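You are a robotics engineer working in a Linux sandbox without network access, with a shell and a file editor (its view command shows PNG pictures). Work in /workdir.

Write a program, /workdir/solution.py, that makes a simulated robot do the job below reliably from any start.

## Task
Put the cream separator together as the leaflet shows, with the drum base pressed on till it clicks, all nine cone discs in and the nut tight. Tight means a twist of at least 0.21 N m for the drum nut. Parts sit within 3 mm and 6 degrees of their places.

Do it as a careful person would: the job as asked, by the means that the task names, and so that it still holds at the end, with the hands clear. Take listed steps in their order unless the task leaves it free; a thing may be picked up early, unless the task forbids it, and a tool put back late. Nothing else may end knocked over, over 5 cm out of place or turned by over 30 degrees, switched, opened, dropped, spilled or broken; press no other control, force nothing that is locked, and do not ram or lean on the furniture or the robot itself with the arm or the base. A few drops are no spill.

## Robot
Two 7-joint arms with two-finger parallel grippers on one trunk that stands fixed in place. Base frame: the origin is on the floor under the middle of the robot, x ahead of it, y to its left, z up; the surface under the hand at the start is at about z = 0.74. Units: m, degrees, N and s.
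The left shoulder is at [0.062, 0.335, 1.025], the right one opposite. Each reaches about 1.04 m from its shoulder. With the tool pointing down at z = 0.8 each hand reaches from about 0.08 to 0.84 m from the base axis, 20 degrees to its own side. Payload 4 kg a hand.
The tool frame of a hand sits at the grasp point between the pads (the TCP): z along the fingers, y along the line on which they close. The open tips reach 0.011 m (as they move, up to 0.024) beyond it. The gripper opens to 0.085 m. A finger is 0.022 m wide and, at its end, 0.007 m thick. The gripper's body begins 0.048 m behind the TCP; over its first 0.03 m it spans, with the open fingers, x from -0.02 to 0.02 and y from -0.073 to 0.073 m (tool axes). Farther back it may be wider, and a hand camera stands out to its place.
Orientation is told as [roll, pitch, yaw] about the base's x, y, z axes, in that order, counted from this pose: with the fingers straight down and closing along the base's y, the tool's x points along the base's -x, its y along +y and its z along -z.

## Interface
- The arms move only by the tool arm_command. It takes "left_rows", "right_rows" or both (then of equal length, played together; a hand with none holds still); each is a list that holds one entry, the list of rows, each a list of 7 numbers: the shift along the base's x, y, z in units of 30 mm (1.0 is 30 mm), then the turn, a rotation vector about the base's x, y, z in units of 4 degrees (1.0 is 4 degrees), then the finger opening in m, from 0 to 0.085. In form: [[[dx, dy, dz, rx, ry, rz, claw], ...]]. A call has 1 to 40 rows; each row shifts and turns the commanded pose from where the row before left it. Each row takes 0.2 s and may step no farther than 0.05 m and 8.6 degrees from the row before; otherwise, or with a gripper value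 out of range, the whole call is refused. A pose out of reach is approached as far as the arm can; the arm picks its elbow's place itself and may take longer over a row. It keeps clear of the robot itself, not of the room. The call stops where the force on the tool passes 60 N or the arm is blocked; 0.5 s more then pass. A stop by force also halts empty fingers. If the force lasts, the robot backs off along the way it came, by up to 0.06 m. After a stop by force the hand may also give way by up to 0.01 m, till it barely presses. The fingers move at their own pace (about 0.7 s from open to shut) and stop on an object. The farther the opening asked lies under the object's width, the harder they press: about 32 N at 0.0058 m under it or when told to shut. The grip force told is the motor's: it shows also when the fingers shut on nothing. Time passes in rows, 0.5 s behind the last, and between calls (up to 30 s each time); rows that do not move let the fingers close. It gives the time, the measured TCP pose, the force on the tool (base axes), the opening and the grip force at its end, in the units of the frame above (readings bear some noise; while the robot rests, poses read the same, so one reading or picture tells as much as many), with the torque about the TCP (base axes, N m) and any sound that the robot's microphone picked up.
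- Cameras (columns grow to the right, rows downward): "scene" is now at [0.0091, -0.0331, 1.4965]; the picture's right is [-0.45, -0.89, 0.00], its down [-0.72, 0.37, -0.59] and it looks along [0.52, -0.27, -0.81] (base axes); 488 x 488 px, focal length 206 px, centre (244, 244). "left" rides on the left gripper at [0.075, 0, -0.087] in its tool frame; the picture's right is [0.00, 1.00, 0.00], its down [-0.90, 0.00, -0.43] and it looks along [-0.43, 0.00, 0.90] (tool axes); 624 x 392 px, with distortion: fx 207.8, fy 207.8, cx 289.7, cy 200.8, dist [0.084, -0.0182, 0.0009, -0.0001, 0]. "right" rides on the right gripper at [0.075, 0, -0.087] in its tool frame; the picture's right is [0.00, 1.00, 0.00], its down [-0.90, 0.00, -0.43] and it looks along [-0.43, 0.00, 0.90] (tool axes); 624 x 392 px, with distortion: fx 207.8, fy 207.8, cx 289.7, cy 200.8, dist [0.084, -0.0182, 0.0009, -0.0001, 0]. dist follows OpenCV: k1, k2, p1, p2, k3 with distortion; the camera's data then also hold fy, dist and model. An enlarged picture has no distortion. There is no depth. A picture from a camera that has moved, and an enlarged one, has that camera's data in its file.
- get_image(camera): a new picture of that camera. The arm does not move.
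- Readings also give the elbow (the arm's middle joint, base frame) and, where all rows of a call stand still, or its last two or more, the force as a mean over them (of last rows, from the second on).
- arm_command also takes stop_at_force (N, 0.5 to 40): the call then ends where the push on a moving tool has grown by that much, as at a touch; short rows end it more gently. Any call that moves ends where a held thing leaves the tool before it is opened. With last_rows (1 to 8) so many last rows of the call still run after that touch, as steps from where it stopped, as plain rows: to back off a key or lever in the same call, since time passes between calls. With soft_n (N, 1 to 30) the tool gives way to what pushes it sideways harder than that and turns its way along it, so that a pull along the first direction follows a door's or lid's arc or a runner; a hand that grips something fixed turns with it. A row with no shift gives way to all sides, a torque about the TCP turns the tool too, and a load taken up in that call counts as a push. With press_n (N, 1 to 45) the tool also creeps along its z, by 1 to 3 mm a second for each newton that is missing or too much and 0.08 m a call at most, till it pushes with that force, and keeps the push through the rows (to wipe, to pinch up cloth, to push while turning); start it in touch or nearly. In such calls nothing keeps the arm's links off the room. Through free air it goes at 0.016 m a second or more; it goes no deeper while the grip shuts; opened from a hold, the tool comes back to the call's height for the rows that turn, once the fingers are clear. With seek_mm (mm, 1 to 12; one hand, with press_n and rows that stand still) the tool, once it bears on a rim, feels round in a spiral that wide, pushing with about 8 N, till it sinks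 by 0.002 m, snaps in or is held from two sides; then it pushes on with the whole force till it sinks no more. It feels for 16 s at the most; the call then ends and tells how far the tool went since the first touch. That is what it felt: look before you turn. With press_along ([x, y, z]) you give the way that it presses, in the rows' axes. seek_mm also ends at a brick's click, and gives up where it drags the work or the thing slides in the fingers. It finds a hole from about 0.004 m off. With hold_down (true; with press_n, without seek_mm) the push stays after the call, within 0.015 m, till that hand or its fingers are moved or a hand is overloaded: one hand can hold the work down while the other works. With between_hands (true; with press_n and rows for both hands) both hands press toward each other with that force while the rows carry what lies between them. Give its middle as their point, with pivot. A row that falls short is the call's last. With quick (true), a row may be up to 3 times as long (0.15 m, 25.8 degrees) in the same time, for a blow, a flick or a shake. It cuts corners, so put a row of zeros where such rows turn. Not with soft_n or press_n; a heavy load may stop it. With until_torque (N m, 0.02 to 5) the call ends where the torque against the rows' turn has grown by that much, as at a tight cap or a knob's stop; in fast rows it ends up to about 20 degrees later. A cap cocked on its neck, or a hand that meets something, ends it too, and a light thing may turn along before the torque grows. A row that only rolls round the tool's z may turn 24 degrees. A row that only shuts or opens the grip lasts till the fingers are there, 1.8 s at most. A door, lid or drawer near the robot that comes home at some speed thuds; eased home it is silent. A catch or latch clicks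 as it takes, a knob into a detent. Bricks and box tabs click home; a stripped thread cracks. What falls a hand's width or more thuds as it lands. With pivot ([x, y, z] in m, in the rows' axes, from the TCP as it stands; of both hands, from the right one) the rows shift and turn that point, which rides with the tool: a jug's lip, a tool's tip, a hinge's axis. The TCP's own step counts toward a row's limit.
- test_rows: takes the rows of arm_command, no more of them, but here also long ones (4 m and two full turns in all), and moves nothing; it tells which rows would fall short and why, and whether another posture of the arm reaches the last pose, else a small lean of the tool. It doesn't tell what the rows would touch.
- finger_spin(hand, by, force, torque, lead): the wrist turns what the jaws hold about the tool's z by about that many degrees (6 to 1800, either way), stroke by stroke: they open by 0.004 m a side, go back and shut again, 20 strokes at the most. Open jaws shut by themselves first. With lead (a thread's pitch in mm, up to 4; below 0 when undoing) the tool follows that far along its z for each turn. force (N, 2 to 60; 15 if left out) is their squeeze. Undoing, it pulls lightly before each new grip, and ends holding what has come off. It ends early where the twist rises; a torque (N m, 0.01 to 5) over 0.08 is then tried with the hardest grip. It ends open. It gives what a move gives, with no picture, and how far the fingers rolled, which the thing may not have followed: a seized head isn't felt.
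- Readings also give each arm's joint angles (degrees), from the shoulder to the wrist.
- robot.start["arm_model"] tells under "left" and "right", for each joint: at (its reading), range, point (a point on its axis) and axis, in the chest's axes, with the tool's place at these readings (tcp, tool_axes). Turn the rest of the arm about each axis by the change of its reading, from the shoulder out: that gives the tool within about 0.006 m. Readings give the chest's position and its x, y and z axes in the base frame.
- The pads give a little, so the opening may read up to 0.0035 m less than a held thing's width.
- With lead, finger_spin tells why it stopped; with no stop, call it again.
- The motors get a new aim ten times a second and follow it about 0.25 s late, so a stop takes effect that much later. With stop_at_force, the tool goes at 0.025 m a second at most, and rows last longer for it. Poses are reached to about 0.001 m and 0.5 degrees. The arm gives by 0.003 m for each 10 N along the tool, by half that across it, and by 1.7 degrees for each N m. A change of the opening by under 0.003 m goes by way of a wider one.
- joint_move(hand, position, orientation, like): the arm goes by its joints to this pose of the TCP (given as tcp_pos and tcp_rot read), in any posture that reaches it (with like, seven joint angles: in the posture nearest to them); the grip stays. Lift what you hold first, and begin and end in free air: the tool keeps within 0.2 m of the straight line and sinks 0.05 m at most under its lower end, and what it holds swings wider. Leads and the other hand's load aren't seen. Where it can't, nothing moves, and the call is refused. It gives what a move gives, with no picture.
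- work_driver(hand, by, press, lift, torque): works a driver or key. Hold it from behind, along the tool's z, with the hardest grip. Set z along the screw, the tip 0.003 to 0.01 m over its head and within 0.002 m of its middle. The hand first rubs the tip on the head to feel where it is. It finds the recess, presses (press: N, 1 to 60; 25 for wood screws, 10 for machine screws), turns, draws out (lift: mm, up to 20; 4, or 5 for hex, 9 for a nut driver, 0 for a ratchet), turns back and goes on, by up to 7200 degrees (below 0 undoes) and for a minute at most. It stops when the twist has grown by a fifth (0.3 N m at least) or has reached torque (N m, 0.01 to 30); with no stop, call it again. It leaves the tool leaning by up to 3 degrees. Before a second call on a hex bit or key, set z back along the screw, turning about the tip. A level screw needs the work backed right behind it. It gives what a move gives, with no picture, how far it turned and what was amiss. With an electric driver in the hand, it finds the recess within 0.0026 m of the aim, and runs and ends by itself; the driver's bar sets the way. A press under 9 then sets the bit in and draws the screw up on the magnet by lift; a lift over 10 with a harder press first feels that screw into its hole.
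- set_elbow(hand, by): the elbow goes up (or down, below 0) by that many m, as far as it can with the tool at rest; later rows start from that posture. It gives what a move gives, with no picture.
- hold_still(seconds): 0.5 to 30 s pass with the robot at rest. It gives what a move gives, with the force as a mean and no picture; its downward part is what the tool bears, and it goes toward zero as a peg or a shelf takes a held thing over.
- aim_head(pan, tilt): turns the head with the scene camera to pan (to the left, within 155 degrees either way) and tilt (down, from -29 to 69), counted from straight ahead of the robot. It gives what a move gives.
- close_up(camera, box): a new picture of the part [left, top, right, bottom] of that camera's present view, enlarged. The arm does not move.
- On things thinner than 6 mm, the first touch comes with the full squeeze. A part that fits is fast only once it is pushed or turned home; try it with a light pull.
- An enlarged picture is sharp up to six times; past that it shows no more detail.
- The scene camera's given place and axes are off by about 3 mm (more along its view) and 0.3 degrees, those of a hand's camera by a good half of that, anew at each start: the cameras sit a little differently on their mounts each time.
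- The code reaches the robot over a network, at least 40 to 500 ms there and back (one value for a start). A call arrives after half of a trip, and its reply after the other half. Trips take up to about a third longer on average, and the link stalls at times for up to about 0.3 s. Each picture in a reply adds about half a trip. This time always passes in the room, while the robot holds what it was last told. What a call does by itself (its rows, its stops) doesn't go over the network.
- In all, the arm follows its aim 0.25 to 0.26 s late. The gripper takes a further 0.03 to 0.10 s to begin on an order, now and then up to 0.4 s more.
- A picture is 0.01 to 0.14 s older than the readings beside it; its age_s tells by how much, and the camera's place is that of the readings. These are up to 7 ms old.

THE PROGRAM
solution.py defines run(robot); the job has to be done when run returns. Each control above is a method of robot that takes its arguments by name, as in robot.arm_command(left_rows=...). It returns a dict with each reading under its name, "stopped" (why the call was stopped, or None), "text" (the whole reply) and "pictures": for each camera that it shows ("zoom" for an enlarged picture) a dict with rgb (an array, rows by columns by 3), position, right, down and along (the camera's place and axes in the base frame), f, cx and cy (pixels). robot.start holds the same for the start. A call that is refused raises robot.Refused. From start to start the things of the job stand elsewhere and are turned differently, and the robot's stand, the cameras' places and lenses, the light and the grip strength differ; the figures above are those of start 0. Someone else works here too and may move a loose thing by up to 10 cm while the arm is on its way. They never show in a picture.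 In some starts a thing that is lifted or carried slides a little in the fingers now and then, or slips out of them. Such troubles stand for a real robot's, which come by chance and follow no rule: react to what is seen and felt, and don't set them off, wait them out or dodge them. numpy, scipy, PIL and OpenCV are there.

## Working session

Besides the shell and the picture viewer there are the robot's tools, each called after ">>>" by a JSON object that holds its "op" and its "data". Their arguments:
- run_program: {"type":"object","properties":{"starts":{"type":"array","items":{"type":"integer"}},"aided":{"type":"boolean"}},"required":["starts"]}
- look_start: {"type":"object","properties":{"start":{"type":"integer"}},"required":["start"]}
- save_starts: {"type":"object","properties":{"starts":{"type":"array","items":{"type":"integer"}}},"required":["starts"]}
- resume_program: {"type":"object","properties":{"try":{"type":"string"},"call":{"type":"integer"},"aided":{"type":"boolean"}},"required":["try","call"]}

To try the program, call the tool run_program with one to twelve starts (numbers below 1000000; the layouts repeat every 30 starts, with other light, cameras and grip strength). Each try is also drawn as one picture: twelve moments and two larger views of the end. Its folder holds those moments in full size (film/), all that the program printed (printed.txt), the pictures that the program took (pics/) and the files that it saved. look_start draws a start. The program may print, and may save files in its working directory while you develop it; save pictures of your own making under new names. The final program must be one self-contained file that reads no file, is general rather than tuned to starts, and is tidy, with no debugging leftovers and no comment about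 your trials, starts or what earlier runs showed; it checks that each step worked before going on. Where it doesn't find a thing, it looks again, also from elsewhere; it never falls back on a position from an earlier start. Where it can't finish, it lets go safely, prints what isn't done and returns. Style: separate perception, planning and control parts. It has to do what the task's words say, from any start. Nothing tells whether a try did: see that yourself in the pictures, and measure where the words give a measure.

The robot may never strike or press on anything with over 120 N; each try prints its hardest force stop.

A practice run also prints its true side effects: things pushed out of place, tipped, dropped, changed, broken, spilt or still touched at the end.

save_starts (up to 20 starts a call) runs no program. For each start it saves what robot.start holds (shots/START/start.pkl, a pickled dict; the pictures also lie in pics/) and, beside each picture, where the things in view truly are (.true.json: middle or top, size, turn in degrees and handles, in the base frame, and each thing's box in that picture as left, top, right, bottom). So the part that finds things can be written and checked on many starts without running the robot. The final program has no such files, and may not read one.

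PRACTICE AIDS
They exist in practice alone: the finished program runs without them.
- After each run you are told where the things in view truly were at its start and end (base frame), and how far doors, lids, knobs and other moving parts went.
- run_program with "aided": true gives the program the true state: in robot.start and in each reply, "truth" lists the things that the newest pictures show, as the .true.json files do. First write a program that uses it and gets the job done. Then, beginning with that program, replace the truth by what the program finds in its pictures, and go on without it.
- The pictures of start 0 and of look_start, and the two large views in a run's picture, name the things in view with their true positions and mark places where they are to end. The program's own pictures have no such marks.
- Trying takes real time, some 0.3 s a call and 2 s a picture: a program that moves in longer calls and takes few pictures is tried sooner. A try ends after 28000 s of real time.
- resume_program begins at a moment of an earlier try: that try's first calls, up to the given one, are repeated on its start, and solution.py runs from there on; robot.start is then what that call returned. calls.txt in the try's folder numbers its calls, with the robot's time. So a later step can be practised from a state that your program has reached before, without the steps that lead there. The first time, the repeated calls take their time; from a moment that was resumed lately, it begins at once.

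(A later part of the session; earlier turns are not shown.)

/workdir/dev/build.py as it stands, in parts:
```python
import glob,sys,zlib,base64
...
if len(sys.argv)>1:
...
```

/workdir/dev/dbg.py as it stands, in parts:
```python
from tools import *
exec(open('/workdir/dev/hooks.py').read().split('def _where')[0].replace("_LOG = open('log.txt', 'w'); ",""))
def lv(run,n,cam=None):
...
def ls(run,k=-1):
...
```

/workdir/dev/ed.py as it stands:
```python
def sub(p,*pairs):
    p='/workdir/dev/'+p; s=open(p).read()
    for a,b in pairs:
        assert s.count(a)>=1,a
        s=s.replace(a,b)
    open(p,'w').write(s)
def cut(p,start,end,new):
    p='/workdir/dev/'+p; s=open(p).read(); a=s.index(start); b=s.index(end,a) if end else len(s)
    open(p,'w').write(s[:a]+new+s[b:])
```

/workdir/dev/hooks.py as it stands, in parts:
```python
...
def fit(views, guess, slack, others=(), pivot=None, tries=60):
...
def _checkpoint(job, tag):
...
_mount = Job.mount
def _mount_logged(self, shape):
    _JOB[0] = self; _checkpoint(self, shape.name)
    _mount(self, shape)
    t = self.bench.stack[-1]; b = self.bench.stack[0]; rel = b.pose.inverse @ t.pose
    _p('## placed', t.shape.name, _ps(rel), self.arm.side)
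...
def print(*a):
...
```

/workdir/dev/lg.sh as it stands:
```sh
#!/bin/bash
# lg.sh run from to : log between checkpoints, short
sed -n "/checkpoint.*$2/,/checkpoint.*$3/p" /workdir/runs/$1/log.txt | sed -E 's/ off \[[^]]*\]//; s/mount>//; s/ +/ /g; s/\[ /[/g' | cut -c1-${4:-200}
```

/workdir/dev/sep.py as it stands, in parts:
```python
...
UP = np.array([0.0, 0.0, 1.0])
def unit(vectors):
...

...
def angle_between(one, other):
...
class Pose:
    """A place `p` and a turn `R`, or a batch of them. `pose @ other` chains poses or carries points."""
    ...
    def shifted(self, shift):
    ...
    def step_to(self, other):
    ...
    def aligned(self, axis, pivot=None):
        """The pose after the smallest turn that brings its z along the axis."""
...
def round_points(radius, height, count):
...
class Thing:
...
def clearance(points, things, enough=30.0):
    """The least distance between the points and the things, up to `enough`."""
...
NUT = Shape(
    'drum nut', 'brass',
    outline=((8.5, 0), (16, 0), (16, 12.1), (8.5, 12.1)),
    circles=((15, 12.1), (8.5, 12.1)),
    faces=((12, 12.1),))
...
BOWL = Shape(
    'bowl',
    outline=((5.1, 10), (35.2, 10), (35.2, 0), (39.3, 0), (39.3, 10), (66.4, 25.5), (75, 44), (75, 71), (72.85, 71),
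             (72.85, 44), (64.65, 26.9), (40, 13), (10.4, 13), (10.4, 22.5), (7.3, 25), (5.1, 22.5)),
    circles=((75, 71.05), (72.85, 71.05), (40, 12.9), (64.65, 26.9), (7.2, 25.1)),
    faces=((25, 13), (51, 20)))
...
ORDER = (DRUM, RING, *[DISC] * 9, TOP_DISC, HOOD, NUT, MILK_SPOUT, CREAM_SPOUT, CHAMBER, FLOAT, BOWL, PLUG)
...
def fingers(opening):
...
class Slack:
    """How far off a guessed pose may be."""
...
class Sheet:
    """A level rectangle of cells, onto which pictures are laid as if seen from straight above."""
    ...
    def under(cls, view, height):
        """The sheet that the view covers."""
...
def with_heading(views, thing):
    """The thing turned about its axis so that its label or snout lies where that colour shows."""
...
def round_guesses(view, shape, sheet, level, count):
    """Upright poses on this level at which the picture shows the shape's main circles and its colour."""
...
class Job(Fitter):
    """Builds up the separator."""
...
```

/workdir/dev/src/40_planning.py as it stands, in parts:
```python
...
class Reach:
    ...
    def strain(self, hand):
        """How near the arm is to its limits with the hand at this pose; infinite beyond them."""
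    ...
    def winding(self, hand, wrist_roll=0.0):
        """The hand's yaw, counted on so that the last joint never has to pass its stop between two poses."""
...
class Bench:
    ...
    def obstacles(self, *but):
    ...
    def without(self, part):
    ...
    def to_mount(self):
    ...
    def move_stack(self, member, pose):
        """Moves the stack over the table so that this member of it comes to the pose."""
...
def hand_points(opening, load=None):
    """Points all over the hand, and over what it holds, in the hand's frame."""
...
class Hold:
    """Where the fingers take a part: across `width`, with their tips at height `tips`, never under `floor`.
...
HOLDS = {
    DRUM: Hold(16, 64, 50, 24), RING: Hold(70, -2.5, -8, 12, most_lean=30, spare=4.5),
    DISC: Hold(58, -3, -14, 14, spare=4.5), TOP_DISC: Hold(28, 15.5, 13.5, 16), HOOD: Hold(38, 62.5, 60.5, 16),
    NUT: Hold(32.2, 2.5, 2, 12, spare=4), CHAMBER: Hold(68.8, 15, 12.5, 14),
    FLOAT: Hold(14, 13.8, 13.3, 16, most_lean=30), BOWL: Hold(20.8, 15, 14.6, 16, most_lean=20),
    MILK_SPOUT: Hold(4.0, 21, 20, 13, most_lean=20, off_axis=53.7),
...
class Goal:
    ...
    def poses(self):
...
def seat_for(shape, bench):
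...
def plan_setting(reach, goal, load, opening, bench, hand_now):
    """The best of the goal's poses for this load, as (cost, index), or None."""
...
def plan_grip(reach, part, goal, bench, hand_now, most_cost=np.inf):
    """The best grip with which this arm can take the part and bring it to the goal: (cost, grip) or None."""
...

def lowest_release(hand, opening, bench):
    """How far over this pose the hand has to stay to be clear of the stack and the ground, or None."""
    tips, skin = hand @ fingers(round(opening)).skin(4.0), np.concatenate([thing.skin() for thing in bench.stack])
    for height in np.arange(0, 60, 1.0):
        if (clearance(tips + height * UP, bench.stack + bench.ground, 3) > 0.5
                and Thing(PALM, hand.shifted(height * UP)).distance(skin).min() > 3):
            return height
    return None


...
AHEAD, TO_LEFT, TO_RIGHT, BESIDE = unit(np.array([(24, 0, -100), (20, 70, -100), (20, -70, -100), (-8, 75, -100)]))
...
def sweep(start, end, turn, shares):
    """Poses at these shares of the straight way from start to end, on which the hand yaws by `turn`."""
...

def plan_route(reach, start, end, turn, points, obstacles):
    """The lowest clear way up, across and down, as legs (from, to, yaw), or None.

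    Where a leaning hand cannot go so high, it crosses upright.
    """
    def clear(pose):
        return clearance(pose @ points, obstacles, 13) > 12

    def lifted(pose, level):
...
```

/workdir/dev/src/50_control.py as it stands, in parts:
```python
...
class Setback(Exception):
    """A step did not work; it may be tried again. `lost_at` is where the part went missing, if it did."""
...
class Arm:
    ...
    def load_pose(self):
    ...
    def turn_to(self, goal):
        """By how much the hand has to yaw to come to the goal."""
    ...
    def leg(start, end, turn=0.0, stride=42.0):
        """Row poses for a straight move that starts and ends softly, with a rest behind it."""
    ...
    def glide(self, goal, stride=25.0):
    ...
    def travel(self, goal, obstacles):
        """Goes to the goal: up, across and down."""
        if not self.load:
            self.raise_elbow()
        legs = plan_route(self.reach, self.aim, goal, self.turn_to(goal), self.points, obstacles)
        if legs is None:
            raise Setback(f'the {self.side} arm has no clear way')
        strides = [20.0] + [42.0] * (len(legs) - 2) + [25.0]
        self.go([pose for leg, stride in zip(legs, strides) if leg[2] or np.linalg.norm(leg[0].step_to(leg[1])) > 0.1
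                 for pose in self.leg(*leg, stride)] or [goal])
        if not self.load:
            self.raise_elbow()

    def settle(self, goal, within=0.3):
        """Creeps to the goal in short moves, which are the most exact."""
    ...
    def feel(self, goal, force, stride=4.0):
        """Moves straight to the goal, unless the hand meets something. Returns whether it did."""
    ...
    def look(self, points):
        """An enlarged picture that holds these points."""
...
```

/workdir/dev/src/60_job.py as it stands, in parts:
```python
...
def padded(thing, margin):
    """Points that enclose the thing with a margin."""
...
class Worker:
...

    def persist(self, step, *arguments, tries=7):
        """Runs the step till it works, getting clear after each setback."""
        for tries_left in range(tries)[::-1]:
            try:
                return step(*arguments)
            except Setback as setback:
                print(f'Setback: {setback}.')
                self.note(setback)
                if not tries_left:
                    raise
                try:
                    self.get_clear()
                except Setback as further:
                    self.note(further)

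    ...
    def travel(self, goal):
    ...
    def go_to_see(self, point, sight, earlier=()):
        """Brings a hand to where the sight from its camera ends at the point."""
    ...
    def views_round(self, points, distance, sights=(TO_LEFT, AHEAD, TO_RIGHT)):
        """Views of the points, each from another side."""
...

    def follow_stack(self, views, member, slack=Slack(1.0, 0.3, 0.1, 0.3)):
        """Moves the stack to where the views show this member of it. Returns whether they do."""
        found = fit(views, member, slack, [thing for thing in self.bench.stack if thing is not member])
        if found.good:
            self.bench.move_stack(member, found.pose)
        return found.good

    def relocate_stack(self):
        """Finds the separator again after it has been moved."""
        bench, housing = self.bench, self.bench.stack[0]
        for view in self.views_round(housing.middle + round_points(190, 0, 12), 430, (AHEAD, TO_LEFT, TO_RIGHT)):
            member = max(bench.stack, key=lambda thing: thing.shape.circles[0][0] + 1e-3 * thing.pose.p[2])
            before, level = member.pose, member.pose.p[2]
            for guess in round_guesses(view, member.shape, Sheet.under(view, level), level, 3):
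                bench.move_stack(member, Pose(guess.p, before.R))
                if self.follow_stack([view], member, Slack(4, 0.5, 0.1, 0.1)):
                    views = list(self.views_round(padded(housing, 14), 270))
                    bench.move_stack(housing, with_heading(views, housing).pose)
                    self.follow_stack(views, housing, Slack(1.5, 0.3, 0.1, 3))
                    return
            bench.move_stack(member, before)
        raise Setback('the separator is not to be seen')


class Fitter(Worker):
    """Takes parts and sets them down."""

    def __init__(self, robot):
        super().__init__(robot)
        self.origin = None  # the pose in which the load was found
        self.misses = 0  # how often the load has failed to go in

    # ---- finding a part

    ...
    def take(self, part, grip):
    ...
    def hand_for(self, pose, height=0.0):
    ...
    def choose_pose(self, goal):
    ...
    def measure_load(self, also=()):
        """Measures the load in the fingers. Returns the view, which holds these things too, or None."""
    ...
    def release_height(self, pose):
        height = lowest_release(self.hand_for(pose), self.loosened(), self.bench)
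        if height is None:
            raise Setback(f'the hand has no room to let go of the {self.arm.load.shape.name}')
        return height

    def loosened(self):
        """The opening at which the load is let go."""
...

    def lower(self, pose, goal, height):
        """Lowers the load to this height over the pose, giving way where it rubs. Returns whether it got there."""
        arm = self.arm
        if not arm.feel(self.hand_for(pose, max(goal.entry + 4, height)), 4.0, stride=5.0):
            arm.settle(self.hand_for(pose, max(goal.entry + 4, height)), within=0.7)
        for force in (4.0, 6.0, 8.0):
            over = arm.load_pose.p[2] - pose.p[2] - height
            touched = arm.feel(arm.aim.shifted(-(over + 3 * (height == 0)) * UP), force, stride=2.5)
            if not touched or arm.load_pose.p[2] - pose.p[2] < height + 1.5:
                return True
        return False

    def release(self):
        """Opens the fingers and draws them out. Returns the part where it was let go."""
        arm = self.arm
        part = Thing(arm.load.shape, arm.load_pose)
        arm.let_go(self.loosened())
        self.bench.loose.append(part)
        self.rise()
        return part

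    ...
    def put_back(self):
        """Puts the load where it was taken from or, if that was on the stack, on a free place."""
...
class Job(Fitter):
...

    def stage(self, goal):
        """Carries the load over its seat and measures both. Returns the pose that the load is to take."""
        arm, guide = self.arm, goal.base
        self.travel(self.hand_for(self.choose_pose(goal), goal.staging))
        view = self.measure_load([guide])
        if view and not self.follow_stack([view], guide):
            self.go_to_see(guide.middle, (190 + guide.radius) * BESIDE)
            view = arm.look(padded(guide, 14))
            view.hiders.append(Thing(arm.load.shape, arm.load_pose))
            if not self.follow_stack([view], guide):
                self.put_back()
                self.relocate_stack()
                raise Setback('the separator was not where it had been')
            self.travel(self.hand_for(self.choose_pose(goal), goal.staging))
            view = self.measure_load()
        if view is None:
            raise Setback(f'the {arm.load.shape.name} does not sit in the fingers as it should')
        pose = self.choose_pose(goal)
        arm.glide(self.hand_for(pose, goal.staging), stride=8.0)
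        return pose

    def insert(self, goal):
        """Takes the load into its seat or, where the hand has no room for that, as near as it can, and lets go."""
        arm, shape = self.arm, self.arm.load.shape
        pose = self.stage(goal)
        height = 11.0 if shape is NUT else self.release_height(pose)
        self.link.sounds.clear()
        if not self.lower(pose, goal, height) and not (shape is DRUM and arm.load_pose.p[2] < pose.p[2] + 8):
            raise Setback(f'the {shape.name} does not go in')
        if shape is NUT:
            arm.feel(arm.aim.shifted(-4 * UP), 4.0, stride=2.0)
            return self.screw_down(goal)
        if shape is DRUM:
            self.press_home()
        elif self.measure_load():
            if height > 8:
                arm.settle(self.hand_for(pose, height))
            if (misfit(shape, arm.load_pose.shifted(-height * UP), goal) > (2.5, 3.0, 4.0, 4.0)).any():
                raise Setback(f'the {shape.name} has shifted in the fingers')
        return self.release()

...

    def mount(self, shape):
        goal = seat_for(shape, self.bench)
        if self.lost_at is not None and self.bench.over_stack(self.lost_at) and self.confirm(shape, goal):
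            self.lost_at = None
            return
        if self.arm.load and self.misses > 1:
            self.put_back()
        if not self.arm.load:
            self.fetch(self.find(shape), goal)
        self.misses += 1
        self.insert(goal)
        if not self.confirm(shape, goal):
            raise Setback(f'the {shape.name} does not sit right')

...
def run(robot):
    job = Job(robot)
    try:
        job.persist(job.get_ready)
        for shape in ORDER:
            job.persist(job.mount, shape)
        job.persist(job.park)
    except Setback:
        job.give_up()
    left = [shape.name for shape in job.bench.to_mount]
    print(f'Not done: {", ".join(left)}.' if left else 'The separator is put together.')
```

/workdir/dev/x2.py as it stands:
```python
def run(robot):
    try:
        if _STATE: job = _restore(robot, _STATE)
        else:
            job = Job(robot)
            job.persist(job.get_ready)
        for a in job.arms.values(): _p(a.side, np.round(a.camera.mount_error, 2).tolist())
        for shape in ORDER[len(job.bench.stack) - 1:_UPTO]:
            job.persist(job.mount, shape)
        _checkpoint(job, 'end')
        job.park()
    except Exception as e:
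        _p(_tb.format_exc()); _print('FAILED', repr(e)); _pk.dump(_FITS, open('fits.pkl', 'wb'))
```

```bash
cd /workdir/dev; bash lg.sh 015_start1 "float chamber" "plug" 190 | head -120
```

```text
== checkpoint 276 float chamber
277 776s >hover>travel>travel>command r [616.4 -596.4 847.2] [-3 6 -105] F [0.3 -0.4 0.6] w85.4 q [-10 55 3 74 101] 
 fit measure [278] float chamber (617.2,-590.7,746.1 t7.7 h0.1) step [0.7 1.9 -0.1 0.6 0.4 0.1] m0.95 s0.74
279 777s unt>fetch>take>glide>command r [617.7 -595.9 833.9] [-4 7 -105] F [-0.5 -0.4 0.2] w85.4 q [-10 55 3 73 101] 
280 780s ount>fetch>take>feel>command r [618. -594.3 778.2] [-4 7 -105] F [-0.2 -0.6 0.3] w85.4 q [-9 57 2 67 102] {'stop_at_force': 5.0} 
281 782s tch>take>set_fingers>command r [618.2 -594.4 778.6] [-4 7 -105] F [-0.9 -0.3 2.3] w69.1 q [-9 57 2 67 102] 
282 790s >stage>travel>travel>command r [513.7 -140.5 955.4] [0 0 -108] F [0. -0.3 -0.4] w69.1 q [-12 84 6 67 45] 
 fit measure_load [283] float chamber (512.8,-141.0,923.4 t0.2 h-2.7) step [-0.4 -0.1 0.1 -0. -0.2 -0. ] m0.88 s0.63
 fit measure_load [283] float chamber (512.8,-141.0,923.4 t0.2 h-2.7) step [-0.4 -0.1 0.1 -0. -0.2 -0. ] m0.88 s0.63
 fit follow_stack [283] cream spout (513.5,-140.4,869.2 t0.0 h-132.5) step [0. 0.2 0.1 0. -0. 0. ] m0.97 s0.13
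284 793s to_see>travel>travel>command r [317.9 -205.3 1013.2] [0 0 -105] F [0.8 0.2 -0.6] w69.1 q [-15 113 0 67 50] 
 fit follow_stack [285] cream spout (513.1,-140.0,868.9 t0.0 h-132.4) step [-0.4 0.6 -0.2 -0. 0. 0.1] m1.00 s0.71
286 796s >stage>travel>travel>command r [515. -137.7 954.7] [0 0 -108] F [-0.4 -0.7 -1.1] w69.1 q [-10 84 6 67 44] 
 fit measure_load [287] float chamber (514.0,-138.8,922.6 t0.4 h-2.7) step [-0.3 -0.3 -0.1 0. 0.1 0. ] m0.87 s0.62
 fit measure_load [287] float chamber (514.0,-138.8,922.6 t0.4 h-2.7) step [-0.3 -0.3 -0.1 0. 0.1 0. ] m0.87 s0.62
288 797s t>insert>stage>glide>command r [514.8 -137.9 954.8] [0 0 -108] F [-0.4 0. -1.1] w69.1 q [-10 84 6 67 44] 
289 799s nt>insert>lower>feel>command r [513.5 -140.4 937.9] [0 0 -108] F [0. 0.1 -1. ] w69.1 q [-11 86 6 64 45] {'stop_at_force': 4.0} 
290 801s nt>insert>lower>feel>command r [512.9 -139.9 927.5] [0 0 -108] F [0.1 -0.5 1.4] w69.1 q [-11 87 6 62 45] {'stop_at_force': 4.0} stopped in row 6 (right hand): TOUCH; 
 fit measure_load [291] float chamber (512.3,-140.5,895.1 t0.2 h-2.7) step [0.4 0.3 -0.4 -0.1 0. 0. ] m0.90 s0.63
 fit measure_load [291] float chamber (512.3,-140.5,895.1 t0.2 h-2.7) step [0.4 0.3 -0.4 -0.1 0. 0. ] m0.90 s0.63
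292 802s e>let_go>set_fingers>command r [512.9 -139.9 927.4] [0 0 -108] F [-0.6 -0.5 -0.4] w78.4 q [-11 87 6 62 45] 
293 804s t>release>rise>glide>command r [513.4 -140. 970.5] [0 0 -108] F [0.2 -0.1 -1. ] w78.4 q [-11 83 5 69 45] 
294 805s >release>set_fingers>command r [513.4 -140. 970.4] [0 0 -108] F [-0.8 -1.5 -0.1] w85.4 q [-11 83 5 69 45] 
 fit in_seat [295] float chamber (512.2,-140.5,895.1 t0.1 h177.4) step [-0.9 -0.4 -0. -0. 0.1 0. ] m0.88 s0.73
## placed float chamber (1.3,-0.3,155.1 t0.0 h-0.0) right
== checkpoint 295 float
296 809s >hover>travel>travel>command r [474.8 27.8 858.6] [0 -6 -105] F [0.1 -0.8 0.3] w70.5 q [-10 74 12 65 25] 
 fit measure [297] float (473.7,23.4,748.6 t0.1 h-0.0) step [-1.1 -0.2 -2.3 5.4 -0.7 -0. ] m0.97 s0.73
298 811s unt>fetch>take>glide>command r [473.5 24.2 842.6] [0 0 -105] F [-0.2 0.5 0.2] w30.5 q [-12 81 10 56 27] 
299 814s ount>fetch>take>feel>command r [473.7 23.8 787.1] [0 0 -105] F [0.5 0.4 -1.4] w30.5 q [-11 84 11 49 26] {'stop_at_force': 5.0} 
300 815s tch>take>set_fingers>command r [473.7 23.4 786.8] [0 0 -105] F [-0.3 -0.5 -0.3] w13.8 q [-11 84 11 48 27] 
301 820s >stage>travel>travel>command r [512.9 -139.3 989.7] [0 0 -107] F [0.3 0.8 -0.1] w13.8 q [-13 80 6 72 45] 
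 fit measure_load [302] float (512.0,-139.1,951.2 t0.3 h-2.5) step [-0.7 0.3 -0.2 0.1 -0.1 -0. ] m0.92 s0.62
 fit measure_load [302] float (512.0,-139.1,951.2 t0.3 h-2.5) step [-0.7 0.3 -0.2 0.1 -0.1 -0. ] m0.92 s0.62
 fit follow_stack [302] float chamber (512.1,-140.2,895.0 t0.0 h177.4) step [-0.1 0.2 -0.1 -0. 0. -0. ] m0.90 s0.44
303 822s t>insert>stage>glide>command r [513.6 -140.5 991.7] [0 0 -107] F [0.6 1.4 -0.5] w13.8 q [-13 80 6 73 45] 
304 824s nt>insert>lower>feel>command r [512. -140.5 974.9] [0 0 -108] F [0.2 -0.3 -0.5] w13.8 q [-13 83 7 69 44] {'stop_at_force': 4.0} 
305 827s nt>insert>lower>feel>command r [512.7 -141.4 943.6] [0 0 -108] F [-0.5 -0.7 4.1] w13.8 q [-13 86 7 64 44] {'stop_at_force': 4.0} 
 fit measure_load [306] float (512.0,-141.2,905.2 t0.2 h-2.6) step [-0.1 -0. 0.1 0.2 0.2 0. ] m0.79 s0.38
 fit measure_load [306] float (512.0,-141.2,905.2 t0.2 h-2.6) step [-0.1 -0. 0.1 0.2 0.2 0. ] m0.80 s0.38
307 828s e>let_go>set_fingers>command r [512.3 -141.6 942. ] [0 0 -108] F [-0.3 0.1 0.3] w22.8 q [-13 86 7 64 44] 
308 830s t>release>rise>glide>command r [512.3 -140.8 981.5] [0 0 -108] F [0.4 -0.1 0.4] w22.8 q [-13 82 6 70 44] 
309 832s >release>set_fingers>command r [512.3 -140.8 981.2] [0 0 -108] F [0.2 0. 0.2] w84.9 q [-13 82 6 70 44] 
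 fit in_seat [310] float (512.0,-141.3,905.4 t0.2 h177.4) step [-0.1 -1.1 0.2 0.1 0.1 -0. ] m0.93 s0.54
## placed float (1.4,0.8,165.4 t0.0 h-0.0) right
== checkpoint 310 bowl
311 835s >hover>travel>travel>command r [574. -308.8 855.5] [0 0 -105] F [-0.1 0.1 -0.4] w70.2 q [-10 88 8 53 67] 
 fit measure [312] bowl (576.2,-308.8,747.9 t0.1 h0.0) step [0.6 2.1 -0.2 0.2 0.2 0. ] m0.96 s0.93
313 837s unt>fetch>take>glide>command r [577.1 -309.4 842.4] [0 0 -105] F [0.2 -0.2 -0.9] w36.7 q [-10 88 8 52 67] 
314 840s ount>fetch>take>feel>command r [577.6 -310.1 787.3] [0 0 -105] F [1.2 -0.7 -0.3] w36.7 q [-9 90 9 45 66] {'stop_at_force': 5.0} 
315 842s tch>take>set_fingers>command r [576.8 -310. 787.3] [0 0 -105] F [-1.2 -1.1 -0.1] w19.4 q [-9 90 9 45 66] 
316 847s >stage>travel>travel>command r [513.9 -141.6 992.2] [0 0 -107] F [-0.3 0.5 -0.7] w19.4 q [-14 80 7 72 45] 
 fit measure_load [317] bowl (513.5,-140.7,952.9 t0.2 h-2.5) step [0.1 -0.3 -0.1 0.1 0.3 -0. ] m0.80 s0.78
 fit measure_load [317] bowl (513.5,-140.7,952.9 t0.2 h-2.5) step [0.1 -0.3 -0.1 0.1 0.3 -0. ] m0.80 s0.78
 fit follow_stack [317] float chamber (512.1,-140.2,895.1 t0.0 h177.4) step [0. 0. 0. 0. 0. 0.] m0.00 s0.00
318 850s to_see>travel>travel>command r [344.6 -190.6 1023.1] [0 0 -105] F [-0.2 -0.3 -1.6] w19.4 q [-16 107 1 69 48] 
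 fit follow_stack [319] float chamber (512.1,-140.2,895.1 t0.0 h177.4) step [0. -0. 0. 0. -0. -0.] m0.93 s0.58
320 853s >stage>travel>travel>command r [512.7 -141.1 992.4] [0 0 -107] F [0. 0.5 -2.1] w18.2 q [-14 81 7 72 44] 
 fit measure_load [321] bowl (512.5,-140.7,952.7 t0.3 h-2.5) step [0.1 -0.6 -0.4 -0.1 -0.3 0. ] m0.80 s0.78
 fit measure_load [321] bowl (512.5,-140.7,952.7 t0.3 h-2.5) step [0.1 -0.6 -0.4 -0.1 -0.3 0. ] m0.80 s0.78
322 854s t>insert>stage>glide>command r [513.2 -141. 992.5] [0 0 -107] F [-0.8 0.4 -1.9] w18.2 q [-14 80 7 73 44] 
323 856s nt>insert>lower>feel>command r [512.5 -141.9 975.5] [0 0 -107] F [-0.1 -0.2 -1.8] w18.2 q [-12 82 6 70 45] {'stop_at_force': 4.0} 
324 858s nt>insert>lower>feel>command r [512.9 -141.9 961.7] [0 0 -107] F [-0.6 -0.2 -0.1] w18.2 q [-12 84 6 68 45] {'stop_at_force': 4.0} stopped in row 7 (right hand): TOUCH; 
 fit measure_load [325] bowl (512.2,-141.1,921.8 t0.1 h-2.5) step [-0.2 0.4 -0.2 -0.1 -0. -0. ] m0.82 s0.78
 fit measure_load [325] bowl (512.2,-141.1,921.8 t0.1 h-2.5) step [-0.2 0.4 -0.2 -0.1 -0. -0. ] m0.82 s0.78
326 860s e>let_go>set_fingers>command r [512.9 -141.9 961.8] [0 0 -107] F [-0.1 0.4 -0.1] w27.1 q [-12 84 6 68 45] 
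327 862s t>release>rise>glide>command r [513.5 -141.7 1041.3] [0 0 -107] F [-0.6 -0.6 -0.5] w27.1 q [-12 74 5 81 46] 
328 864s >release>set_fingers>command r [513.4 -141.7 1041.1] [0 0 -107] F [-0.1 -0.1 0.5] w85.4 q [-12 74 5 81 46] 
 fit in_seat [329] bowl (512.3,-141.1,921.8 t0.1 h177.4) step [0.2 -0.8 -0.3 0.1 0. -0. ] m0.97 s0.94
## placed bowl (1.1,0.5,181.8 t0.0 h-0.0) right
== checkpoint 329 plug
```

View /workdir/runs/015_start1/film.png

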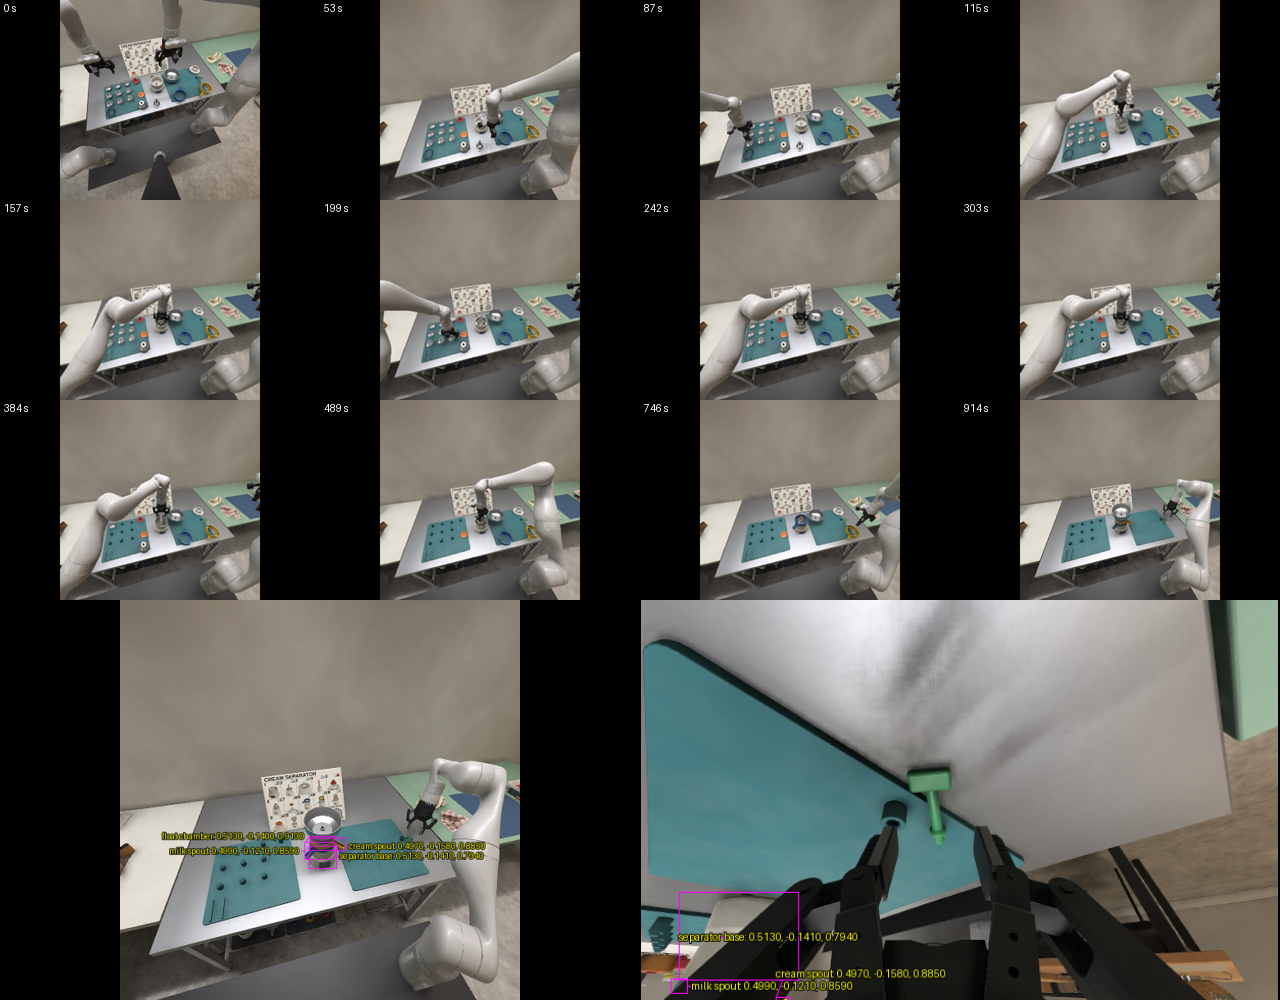

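```bash
cd /workdir/dev; cp -r src /workdir/v/src_0455; cat > /tmp/e.py <<'EOF'
import sys; sys.path.insert(0,'/workdir/dev')
from ed import *
cut('src/40_planning.py','def plan_route(',None,'''def plan_route(reach, start, end, turn, points, obstacles, keep_low):
    """The lowest clear way up, across and down, as legs (from, to, yaw), or None.

    Where a leaning hand cannot go so high, it crosses upright. With `keep_low` it rises to a high end only near it.
    """
    def clear(pose):
        return clearance(pose @ points, obstacles, 13) > 12

    def lifted(pose, level):
        return pose.shifted(max(level - pose.p[2], 0) * UP)

    def way(one, other, yaw):
        step = one.step_to(other)
        count = int(max(np.linalg.norm(step[:3]) / 15, abs(yaw) / 8, angle_between(one.axis, other.axis) / 4))
        return sweep(one, other, yaw, np.linspace(0, 1, count + 2))

    def stops(pose, level, upright):
        if not upright or pose.tilt < 3:
            return [pose, lifted(pose, level)]
        free = next(filter(clear, (pose.shifted(height * UP) for height in range(0, 150, 15))), pose)
        return [pose, free, lifted(free.aligned(UP), level)]

    def routes():
        back = (start.p - end.p) * (1, 1, 0)
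        for level in np.arange(start.p[2] + 10, end.p[2] - 30, 10) if keep_low else ():
            feet = (end.shifted(gap * unit(back) + (level - end.p[2]) * UP)
                    for gap in np.arange(60, min(np.linalg.norm(back) - 20, 200), 15))
            for foot in islice(filter(clear, feet), 0, 3, 2):
                yield [start, lifted(start, level)], [foot, lifted(foot, end.p[2]), end]
        for level, upright in product(max(start.p[2], end.p[2]) + np.arange(0, 300, 15), (False, True)):
            yield stops(start, level, upright), stops(end, level, upright)[::-1]

    fallback = None
    for first, last in routes():
        legs = [*zip(first, first[1:], [0, 0]), (first[-1], last[0], turn), *zip(last, last[1:], [0, 0])]
        reachable = all(np.isfinite(reach.strain(pose)) for leg in legs for pose in way(*leg)[1:-1])
        crossing = [leg for leg in legs if np.abs(leg[0].step_to(leg[1])[[0, 1, 3, 4, 5]]).max() > 0.1
                    or leg in legs[1:-1]]
        if (reachable or not fallback) and all(clear(pose) for leg in crossing for pose in way(*leg)):
            if reachable:
                return legs
            fallback = legs
    return fallback
''')
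sub('src/40_planning.py',
("RING: Hold(70, -2.5, -8, 12, most_lean=30, spare=4.5)","RING: Hold(70, -5, -7.5, 12, most_lean=30, spare=7)"),
("DISC: Hold(58, -3, -14, 14, spare=4.5)","DISC: Hold(58, -9, -14.5, 14, spare=11)"),
("FLOAT: Hold(14, 13.8, 13.3, 16, most_lean=30), BOWL: Hold(20.8, 15, 14.6, 16, most_lean=20),",
 "FLOAT: Hold(14, 13.8, 13.3, 16, most_lean=30), BOWL: Hold(2.6, 50, 47, 13, most_lean=20, off_axis=73.9),"),
('''def lowest_release(hand, opening, bench):
    """How far over this pose the hand has to stay to be clear of the stack and the ground, or None."""
    tips, skin = hand @ fingers(round(opening)).skin(4.0), np.concatenate([thing.skin() for thing in bench.stack])
''','''def lowest_release(hand, openings, bench):
    """How far over this pose the hand has to stay to be clear of the stack and the ground, or None."""
    tips = hand @ np.concatenate([fingers(round(opening)).skin(4.0) for opening in openings])
    skin = np.concatenate([thing.skin() for thing in bench.stack])
'''))
sub('src/50_control.py',
("self.turn_to(goal), self.points, obstacles)","self.turn_to(goal), self.points, obstacles, bool(self.load))"))
sub('src/60_job.py',
("lowest_release(self.hand_for(pose), self.loosened(), self.bench)","lowest_release(self.hand_for(pose), (self.arm.width, self.loosened()), self.bench)"))
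cut('src/60_job.py','    def follow_stack(','class Fitter','''    def follow_stack(self, views, member, slack=Slack(1.0, 0.3, 0.1, 0.3)):
        """Moves the stack to where the views show this member of it, if they do. Returns the fit."""
        found = fit(views, member, slack, [thing for thing in self.bench.stack if thing is not member])
        if found.good:
            self.bench.move_stack(member, found.pose)
        return found

    def sight_stack(self, view):
        """Moves the stack to where the view shows one of its wide rims. Returns whether it shows one."""
        bench = self.bench
        for member in (thing for thing in bench.stack[::-1] if thing.radius > 55):
            before, level = member.pose, member.pose.p[2]
            for guess in round_guesses(view, member.shape, Sheet.under(view, level), level, 3):
                found = fit([view], Thing(member.shape, Pose(guess.p, before.R)), Slack(4, 0.5, 0.1, 0.1))
                if found.good and found.match > 0.65:
                    bench.move_stack(member, Pose(found.pose.p, before.R))
                    return True
        return False

    def relocate_stack(self):
        """Finds the separator again, and sees which parts are still on it."""
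        bench, housing = self.bench, self.bench.stack[0]
        wide_views = self.views_round(housing.middle + round_points(190, 0, 12), 430, (AHEAD, TO_LEFT, TO_RIGHT))
        if not any(self.sight_stack(view) for view in wide_views):
            raise Setback('the separator is not to be seen')
        views = list(self.views_round(np.concatenate([padded(thing, 14) for thing in bench.stack]), 290))
        bench.move_stack(housing, with_heading(views, housing).pose)
        self.follow_stack(views, housing, Slack(1.5, 0.3, 0.1, 3))
        while bench.stack[1:] and not self.follow_stack(views, bench.stack[-1]).good:
            self.lost_at = bench.stack.pop().middle


''')
cut('src/60_job.py','    def lower(self','    def release(self','''    def lower(self, pose, goal, height):
        """Lowers the load to this height over the pose, giving way where it rubs. Returns whether it got there.

        At no height it has to be felt to bear on something.
        """
        arm = self.arm
        if not arm.feel(self.hand_for(pose, max(goal.entry + 4, height)), 4.0, stride=5.0):
            arm.settle(self.hand_for(pose, max(goal.entry + 4, height)), within=0.7)
        for force in (4.0, 6.0, 8.0):
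            over = arm.load_pose.p[2] - pose.p[2] - height
            if not arm.feel(arm.aim.shifted(-(over + 6 * (height == 0)) * UP), force, stride=2.5):
                return height > 0
            if arm.load_pose.p[2] - pose.p[2] < height + 1.5:
                return True
        return False

''')
cut('src/60_job.py','    def stage(self','    def insert(self','''    def stage(self, goal):
        """Carries the load over its seat and measures both. Returns the pose that the load is to take.

        Where the load hides the seat, the hand goes aside for a look only once it has missed.
        """
        arm, guide = self.arm, goal.base
        self.travel(self.hand_for(self.choose_pose(goal), goal.staging))
        view = self.measure_load([guide])
        found = view and self.follow_stack([view], guide)
        if view and not found.good and (found.seen > 0.15 or self.misses > 1):
            self.go_to_see(guide.middle, (190 + guide.radius) * BESIDE)
            view = arm.look(padded(guide, 14))
            view.hiders.append(Thing(arm.load.shape, arm.load_pose))
            if not self.follow_stack([view], guide).good:
                self.put_back()
                self.relocate_stack()
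                raise Setback('the separator was not as it had been')
            self.travel(self.hand_for(self.choose_pose(goal), goal.staging))
            view = self.measure_load()
        if view is None:
            raise Setback(f'the {arm.load.shape.name} does not sit in the fingers as it should')
        pose = self.choose_pose(goal)
        arm.glide(self.hand_for(pose, goal.staging), stride=8.0)
        return pose

''')
sub('src/60_job.py',
('''    def mount(self, shape):
        goal =''','''    def mount(self):
        """Puts the next part on."""
        shape = self.bench.to_mount[0]
        goal ='''),
('''        for shape in ORDER:
            job.persist(job.mount, shape)
''','''        while job.bench.to_mount:
            job.persist(job.mount)
'''),
("def persist(self, step, *arguments, tries=7)","def persist(self, step, tries=7)"),("return step(*arguments)","return step()"))
sub('hooks.py',
('''def _mount_logged(self, shape):
    _JOB[0] = self; _checkpoint(self, shape.name)
    _mount(self, shape)''','''def _mount_logged(self):
    _JOB[0] = self; _checkpoint(self, self.bench.to_mount[0].name)
    _mount(self)'''),
('''        for shape in ORDER[len(job.bench.stack) - 1:_UPTO]:
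            job.persist(job.mount, shape)''','''        while job.bench.to_mount and len(job.bench.stack) - 1 < (_UPTO or 99):
            job.persist(job.mount)'''))
EOF
python3 /tmp/e.py; cat x2.py; echo ---; cat x3.py x4.py; python3 build.py; cat > t4.py <<'EOF'
from dbg import *
import time
np.set_printoptions(precision=1,suppress=True,linewidth=200)
for k in ('0025','0040','0057','0162','0207','0223','0246','0276','0295','0310'):
    st=ls('015_start1',k); b=st['bench']; shape=b.to_mount[0]
    part=min([p for p in b.loose if p.shape is shape],key=lambda p:np.linalg.norm(p.pose.p-b.stack[0].pose.p))
    goal=seat_for(shape,b); best=None
    for s,a in st['arms'].items():
        r=plan_grip(a['reach'],part,goal,b,a['aim'])
        if r and (best is None or r[0]<best[0]): best=(*r,s,a)
    c,g,s,a=best; hand=part.pose@g.hand; load=Thing(shape,g.hand.inverse); bb=b.without(part)
    i=plan_setting(a['reach'],goal,load,g.width+8,bb,hand)[1]; end=goal.poses[i].shifted(goal.staging*UP)@g.hand
    t=time.time(); legs=plan_route(a['reach'],hand,end,a['reach'].winding(end)-a['reach'].winding(hand),hand_points(g.width,load),bb.obstacles(),True)
    print(shape.name,s,round(c,2),'%.2fs'%(time.time()-t),hand.p,[l[1].p for l in legs],'release',lowest_release(goal.poses[i]@g.hand,(g.width,g.width+9),bb))
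EOF
python3 t4.py
```

```text
def run(robot):
    try:
        if _STATE: job = _restore(robot, _STATE)
        else:
            job = Job(robot)
            job.persist(job.get_ready)
        for a in job.arms.values(): _p(a.side, np.round(a.camera.mount_error, 2).tolist())
        for shape in ORDER[len(job.bench.stack) - 1:_UPTO]:
            job.persist(job.mount, shape)
        _checkpoint(job, 'end')
        job.park()
    except Exception as e:
        _p(_tb.format_exc()); _print('FAILED', repr(e)); _pk.dump(_FITS, open('fits.pkl', 'wb'))
---
def run(robot):
    job = Job(robot); job.take_stock(); b = job.bench; arm = job.arm; out = []
    things = {}
    for t in sorted(b.stack + b.loose, key=lambda t: -np.linalg.norm(t.pose.p - (400, -300, 750))): things[t.shape] = t
    for t in sorted(things.values(), key=lambda t: t.pose.p[1]):
        hands = []; ns = []
        for s in (TO_LEFT * (150 + t.radius), TO_RIGHT * (150 + t.radius), AHEAD * (135 + t.radius), AHEAD * 330, unit(np.array([75, 0, -100])) * (170 + t.radius)):
            try:
                v, h = job.view_from_afar(t.middle, s, padded(t, 10), hands); hands.append(h); ns.append((v.n, _enc(v.hiders)))
            except Setback as e: _p(e)
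        out.append((_enc(t), ns)); _pk.dump(out, open('ba.pkl', 'wb'))
def finish(self, shape, pose, touched):
    arm = self.arm; nut = Thing(NUT, arm.load_pose); drum = self.bench.stack[1]
    _checkpoint(self, 'touch')
    def look():
        nut.pose = fit([arm.look(padded(nut, 14))], nut, Slack(0.5, 3, 1), self.bench.stack).pose
    look()
    for k in range(9):
        r = self.link.call('finger_spin', hand=arm.side, by=360, force=15, torque=0.3, lead=2.0)
        if k == 0: _p(r['text'], list(r))
        _p('T', r[arm.side + '_ft_torque'], r['stopped'])
        arm.aim = arm.pose; arm.opening = arm.width
        look()
        if r['stopped']: break
    arm.load = None
    for k in range(2):
        arm.set_fingers(0)
        for t in (0.15, 0.3):
            start = arm.aim
            st = arm.play([start.spun(-2 * i) for i in range(1, 21)], until_torque=t)
            _p('T', arm.reading('ft_torque').round(3).tolist(), st, start.heading, arm.pose.heading)
        arm.set_fingers(45); look()
    raise Setback('done')
Job.finish = finish
drum base right 0.06 0.12s [349.5 -91.2 828.7] [array([349.5, -91.2, 848.7]), array([ 384.5, -101.9,  848.7]), array([ 384.5, -101.9,  959.5]), array([ 513.7, -141.2,  959.5])] release 0.0
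sealing ring right 1.98 0.36s [373.2 298.7 769.4] [array([373.2, 298.7, 819.4]), array([473.4, -12.6, 819.4]), array([473.4, -12.6, 930.5]), array([ 514.7, -141.1,  930.5])] release 39.0
cone disc right 0.42 0.19s [547.  126.3 771.6] [array([547. , 126.3, 811.6]), array([528.9, -22.1, 811.6]), array([528.9, -22.1, 929.6]), array([ 514.3, -141.3,  929.6])] release 28.0
cone disc left 0.48 0.23s [543.4 305.1 776.3] [array([543.4, 305.1, 816.3]), array([523.3,  -6.5, 816.3]), array([523.3,  -6.5, 929.6]), array([ 514.6, -141.2,  929.6])] release 4.0
drum hood right 0.04 0.12s [354.   29.8 833.5] [array([354. ,  29.8, 853.5]), array([432.5, -53.7, 853.5]), array([ 432.5,  -53.7, 1004.5]), array([ 514.7, -141.1, 1004.5])] release 0.0
drum nut right 0.09 0.06s [ 653.9 -127.8  770.8] [array([ 653.9, -127.8,  780.8]), array([ 633. , -129.7,  780.8]), array([ 633. , -129.7,  945.2]), array([ 513.5, -140.9,  945.2])] release 0.0
milk spout right 1.1 0.37s [ 404.5 -333.8  793.5] [array([ 404.5, -333.8,  883.5]), array([ 439.3, -226.9,  883.5]), array([ 439.3, -226.9,  964.5]), array([481.1, -98.5, 964.5])] release 0.0
float chamber right 0.41 0.37s [ 616.9 -596.5  777.8] [array([ 616.9, -596.5,  867.8]), array([ 543.4, -272.3,  867.8]), array([ 543.4, -272.3,  954.9]), array([ 513.5, -140.6,  954.9])] release 0.0
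float right 0.03 0.10s [475.4  27.3 789. ] [array([475.4,  27.3, 809. ]), array([483.2,  -8.6, 809. ]), array([483.2,  -8.6, 991.4]), array([ 512.2, -140.5,  991.4])] release 0.0
bowl right 0.06 0.15s [ 646.7 -329.9  822.9] [array([ 646.7, -329.9,  842.9]), array([ 636.3, -302.6,  842.9]), array([ 636.3, -302.6, 1027.5]), array([ 582.5, -162.5, 1027.5])] release 0.0Traceback (most recent call last):
  File "/tmp/e.py", line 152, in <module>
    sub('hooks.py',
    ~~~^^^^^^^^^^^^
    ('''def _mount_logged(self, shape):
    ^^^^^^^^^^^^^^^^^^^^^^^^^^^^^^^^^^^
    ...<5 lines>...
                job.persist(job.mount, shape)''','''        while job.bench.to_mount and len(job.bench.stack) - 1 < (_UPTO or 99):
                ^^^^^^^^^^^^^^^^^^^^^^^^^^^^^^^^^^^^^^^^^^^^^^^^^^^^^^^^^^^^^^^^^^^^^^^^^^^^^^^^^^^^^^^^^^^^^^^^^^^^^^^^^^^^^^^^^^
                job.persist(job.mount)'''))
                ^^^^^^^^^^^^^^^^^^^^^^^^^^^
  File "/workdir/dev/ed.py", line 4, in sub
    assert s.count(a)>=1,a
           ^^^^^^^^^^^^^
AssertionError:         for shape in ORDER[len(job.bench.stack) - 1:_UPTO]:
            job.persist(job.mount, shape)
```

```bash
cd /workdir/dev; cat > /tmp/e.py <<'EOF'
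import sys; sys.path.insert(0,'/workdir/dev')
from ed import *
sub('hooks.py',
('''def _mount_logged(self, shape):
    _JOB[0] = self; _checkpoint(self, shape.name)
    _mount(self, shape)''','''def _mount_logged(self):
    _JOB[0] = self; _checkpoint(self, self.bench.to_mount[0].name)
    _mount(self)'''))
sub('x2.py',
('''        for shape in ORDER[len(job.bench.stack) - 1:_UPTO]:
            job.persist(job.mount, shape)''','''        while job.bench.to_mount and len(job.bench.stack) - 1 < (_UPTO or 99):
            job.persist(job.mount)'''))
EOF
python3 /tmp/e.py; cat > nonut.py <<'EOF'
_m5 = Job.mount
def _skip_nut(self):
    if self.bench.to_mount[0] is NUT:
        self.bench.fixtures += [t for t in self.bench.loose if t.shape is NUT]
        self.bench.loose = [t for t in self.bench.loose if t.shape is not NUT]
        self.bench.stack.append(Thing(NUT, self.bench.stack[1].pose.shifted(20 * UP)))
    else:
        _m5(self)
Job.mount = _skip_nut
EOF
python3 build.py dev x2.py nonut.py
```

```text
(no output)
```

>>> {"op": "run_program", "data": {"starts": [5,6]}}

```text
start 5: the program ran to its end; ended at 365 s after 94 calls; force stops 0; side effects: none; picture: runs/017_start5/film.png
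truly, at the start (base frame, m): separator base middle [0.52, -0.232, 0.794], turned -91.0 degrees; sealing ring middle [0.388, 0.199, 0.759], turned -90.0 degrees; cone disc middle [0.474, 0.199, 0.771], turned -90.0 degrees; cone disc middle [0.474, 0.111, 0.771], turned -90.0 degrees; cone disc middle [0.474, 0.023, 0.771], turned -90.0 degrees; cone disc middle [0.559, 0.2, 0.771], turned -90.0 degrees; cone disc middle [0.559, 0.112, 0.771], turned -90.0 degrees; cone disc middle [0.56, 0.024, 0.771], turned -90.0 degrees; cone disc middle [0.644, 0.2, 0.771], turned -90.0 degrees; cone disc middle [0.645, 0.112, 0.771], turned -90.0 degrees; cone disc middle [0.645, 0.024, 0.771], turned -90.0 degrees; top disc middle [0.645, -0.064, 0.779], turned -90.0 degrees; drum hood middle [0.352, 0.046, 0.785], turned -157.0 degrees; milk spout middle [0.396, -0.433, 0.764], turned -162.0 degrees; cream spout middle [0.491, -0.757, 0.756], turned -93.0 degrees; float chamber middle [0.434, -0.605, 0.766], turned -14.0 degrees
truly, at the end (base frame, m): separator base middle [0.52, -0.232, 0.794], turned -91.0 degrees; sealing ring middle [0.52, -0.232, 0.812], turned -91.0 degrees; cone disc middle [0.474, 0.199, 0.771], turned -90.0 degrees; cone disc middle [0.474, 0.111, 0.771], turned -90.0 degrees; cone disc middle [0.474, 0.023, 0.771], turned -90.0 degrees; cone disc middle [0.559, 0.2, 0.771], turned -90.0 degrees; cone disc middle [0.559, 0.112, 0.771], turned -90.0 degrees; cone disc middle [0.56, 0.024, 0.771], turned -90.0 degrees; cone disc middle [0.644, 0.2, 0.771], turned -90.0 degrees; cone disc middle [0.645, 0.112, 0.771], turned -90.0 degrees; cone disc middle [0.645, 0.024, 0.771], turned -90.0 degrees; top disc middle [0.645, -0.064, 0.779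], turned -90.0 degrees; drum hood middle [0.352, 0.046, 0.785], turned -157.0 degrees; milk spout middle [0.396, -0.433, 0.764], turned -162.0 degrees; cream spout middle [0.491, -0.757, 0.756], turned -93.0 degrees; float chamber middle [0.434, -0.605, 0.766], turned -14.0 degrees
Setback: the sealing ring does not sit right.
Setback: there is no way to take the sealing ring.
Setback: there is no way to take the sealing ring.
Setback: there is no way to take the sealing ring.
Setback: there is no way to take the sealing ring.
Setback: there is no way to take the sealing ring.
Setback: there is no way to take the sealing ring.
FAILED Setback('there is no way to take the sealing ring')

start 6: the program ran to its end; ended at 334 s after 124 calls; force stops 0; side effects: none; picture: runs/017_start6/film.png
truly, at the start (base frame, m): separator base middle [0.598, -0.127, 0.794], turned -88.0 degrees; sealing ring middle [0.474, 0.287, 0.759], turned -89.0 degrees; cone disc middle [0.56, 0.289, 0.771], turned -89.0 degrees; cone disc middle [0.562, 0.201, 0.771], turned -89.0 degrees; cone disc middle [0.564, 0.113, 0.771], turned -89.0 degrees; cone disc middle [0.645, 0.291, 0.771], turned -89.0 degrees; cone disc middle [0.647, 0.203, 0.771], turned -89.0 degrees; cone disc middle [0.649, 0.116, 0.771], turned -89.0 degrees; cone disc middle [0.73, 0.294, 0.771], turned -89.0 degrees; cone disc middle [0.732, 0.206, 0.771], turned -89.0 degrees; cone disc middle [0.734, 0.118, 0.771], turned -89.0 degrees; top disc middle [0.737, 0.03, 0.779], turned -89.0 degrees; drum hood middle [0.456, -0.094, 0.777], turned -160.0 degrees; milk spout middle [0.495, -0.327, 0.764], turned -7.0 degrees; cream spout middle [0.418, -0.563, 0.763], turned -169.0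 degrees; float chamber middle [0.65, -0.5, 0.766], turned -14.0 degrees
truly, at the end (base frame, m): separator base middle [0.598, -0.127, 0.794], turned -88.0 degrees; sealing ring middle [0.598, -0.127, 0.808], turned -101.0 degrees; cone disc middle [0.56, 0.289, 0.771], turned -89.0 degrees; cone disc middle [0.562, 0.201, 0.771], turned -89.0 degrees; cone disc middle [0.599, -0.127, 0.82], turned -86.0 degrees; cone disc middle [0.645, 0.291, 0.771], turned -89.0 degrees; cone disc middle [0.647, 0.203, 0.771], turned -89.0 degrees; cone disc middle [0.599, -0.126, 0.824], turned -88.0 degrees; cone disc middle [0.73, 0.294, 0.771], turned -89.0 degrees; cone disc middle [0.732, 0.206, 0.771], turned -89.0 degrees; cone disc middle [0.734, 0.118, 0.771], turned -89.0 degrees; top disc middle [0.737, 0.03, 0.779], turned -89.0 degrees; drum hood middle [0.456, -0.094, 0.777], turned -160.0 degrees; milk spout middle [0.495, -0.327, 0.764], turned -7.0 degrees; cream spout middle [0.418, -0.563, 0.763], turned -169.0 degrees; float chamber middle [0.65, -0.5, 0.766], turned -14.0 degrees
Setback: the left arm did not get there: out of reach.
Setback: the left arm did not get there: out of reach.
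Setback: the left arm did not get there: out of reach.
Setback: the left arm did not get there: out of reach.
Setback: the left arm did not get there: out of reach.
Setback: the left arm did not get there: out of reach.
Setback: the left arm did not get there: out of reach.
FAILED Setback('the left arm did not get there: out of reach')
```

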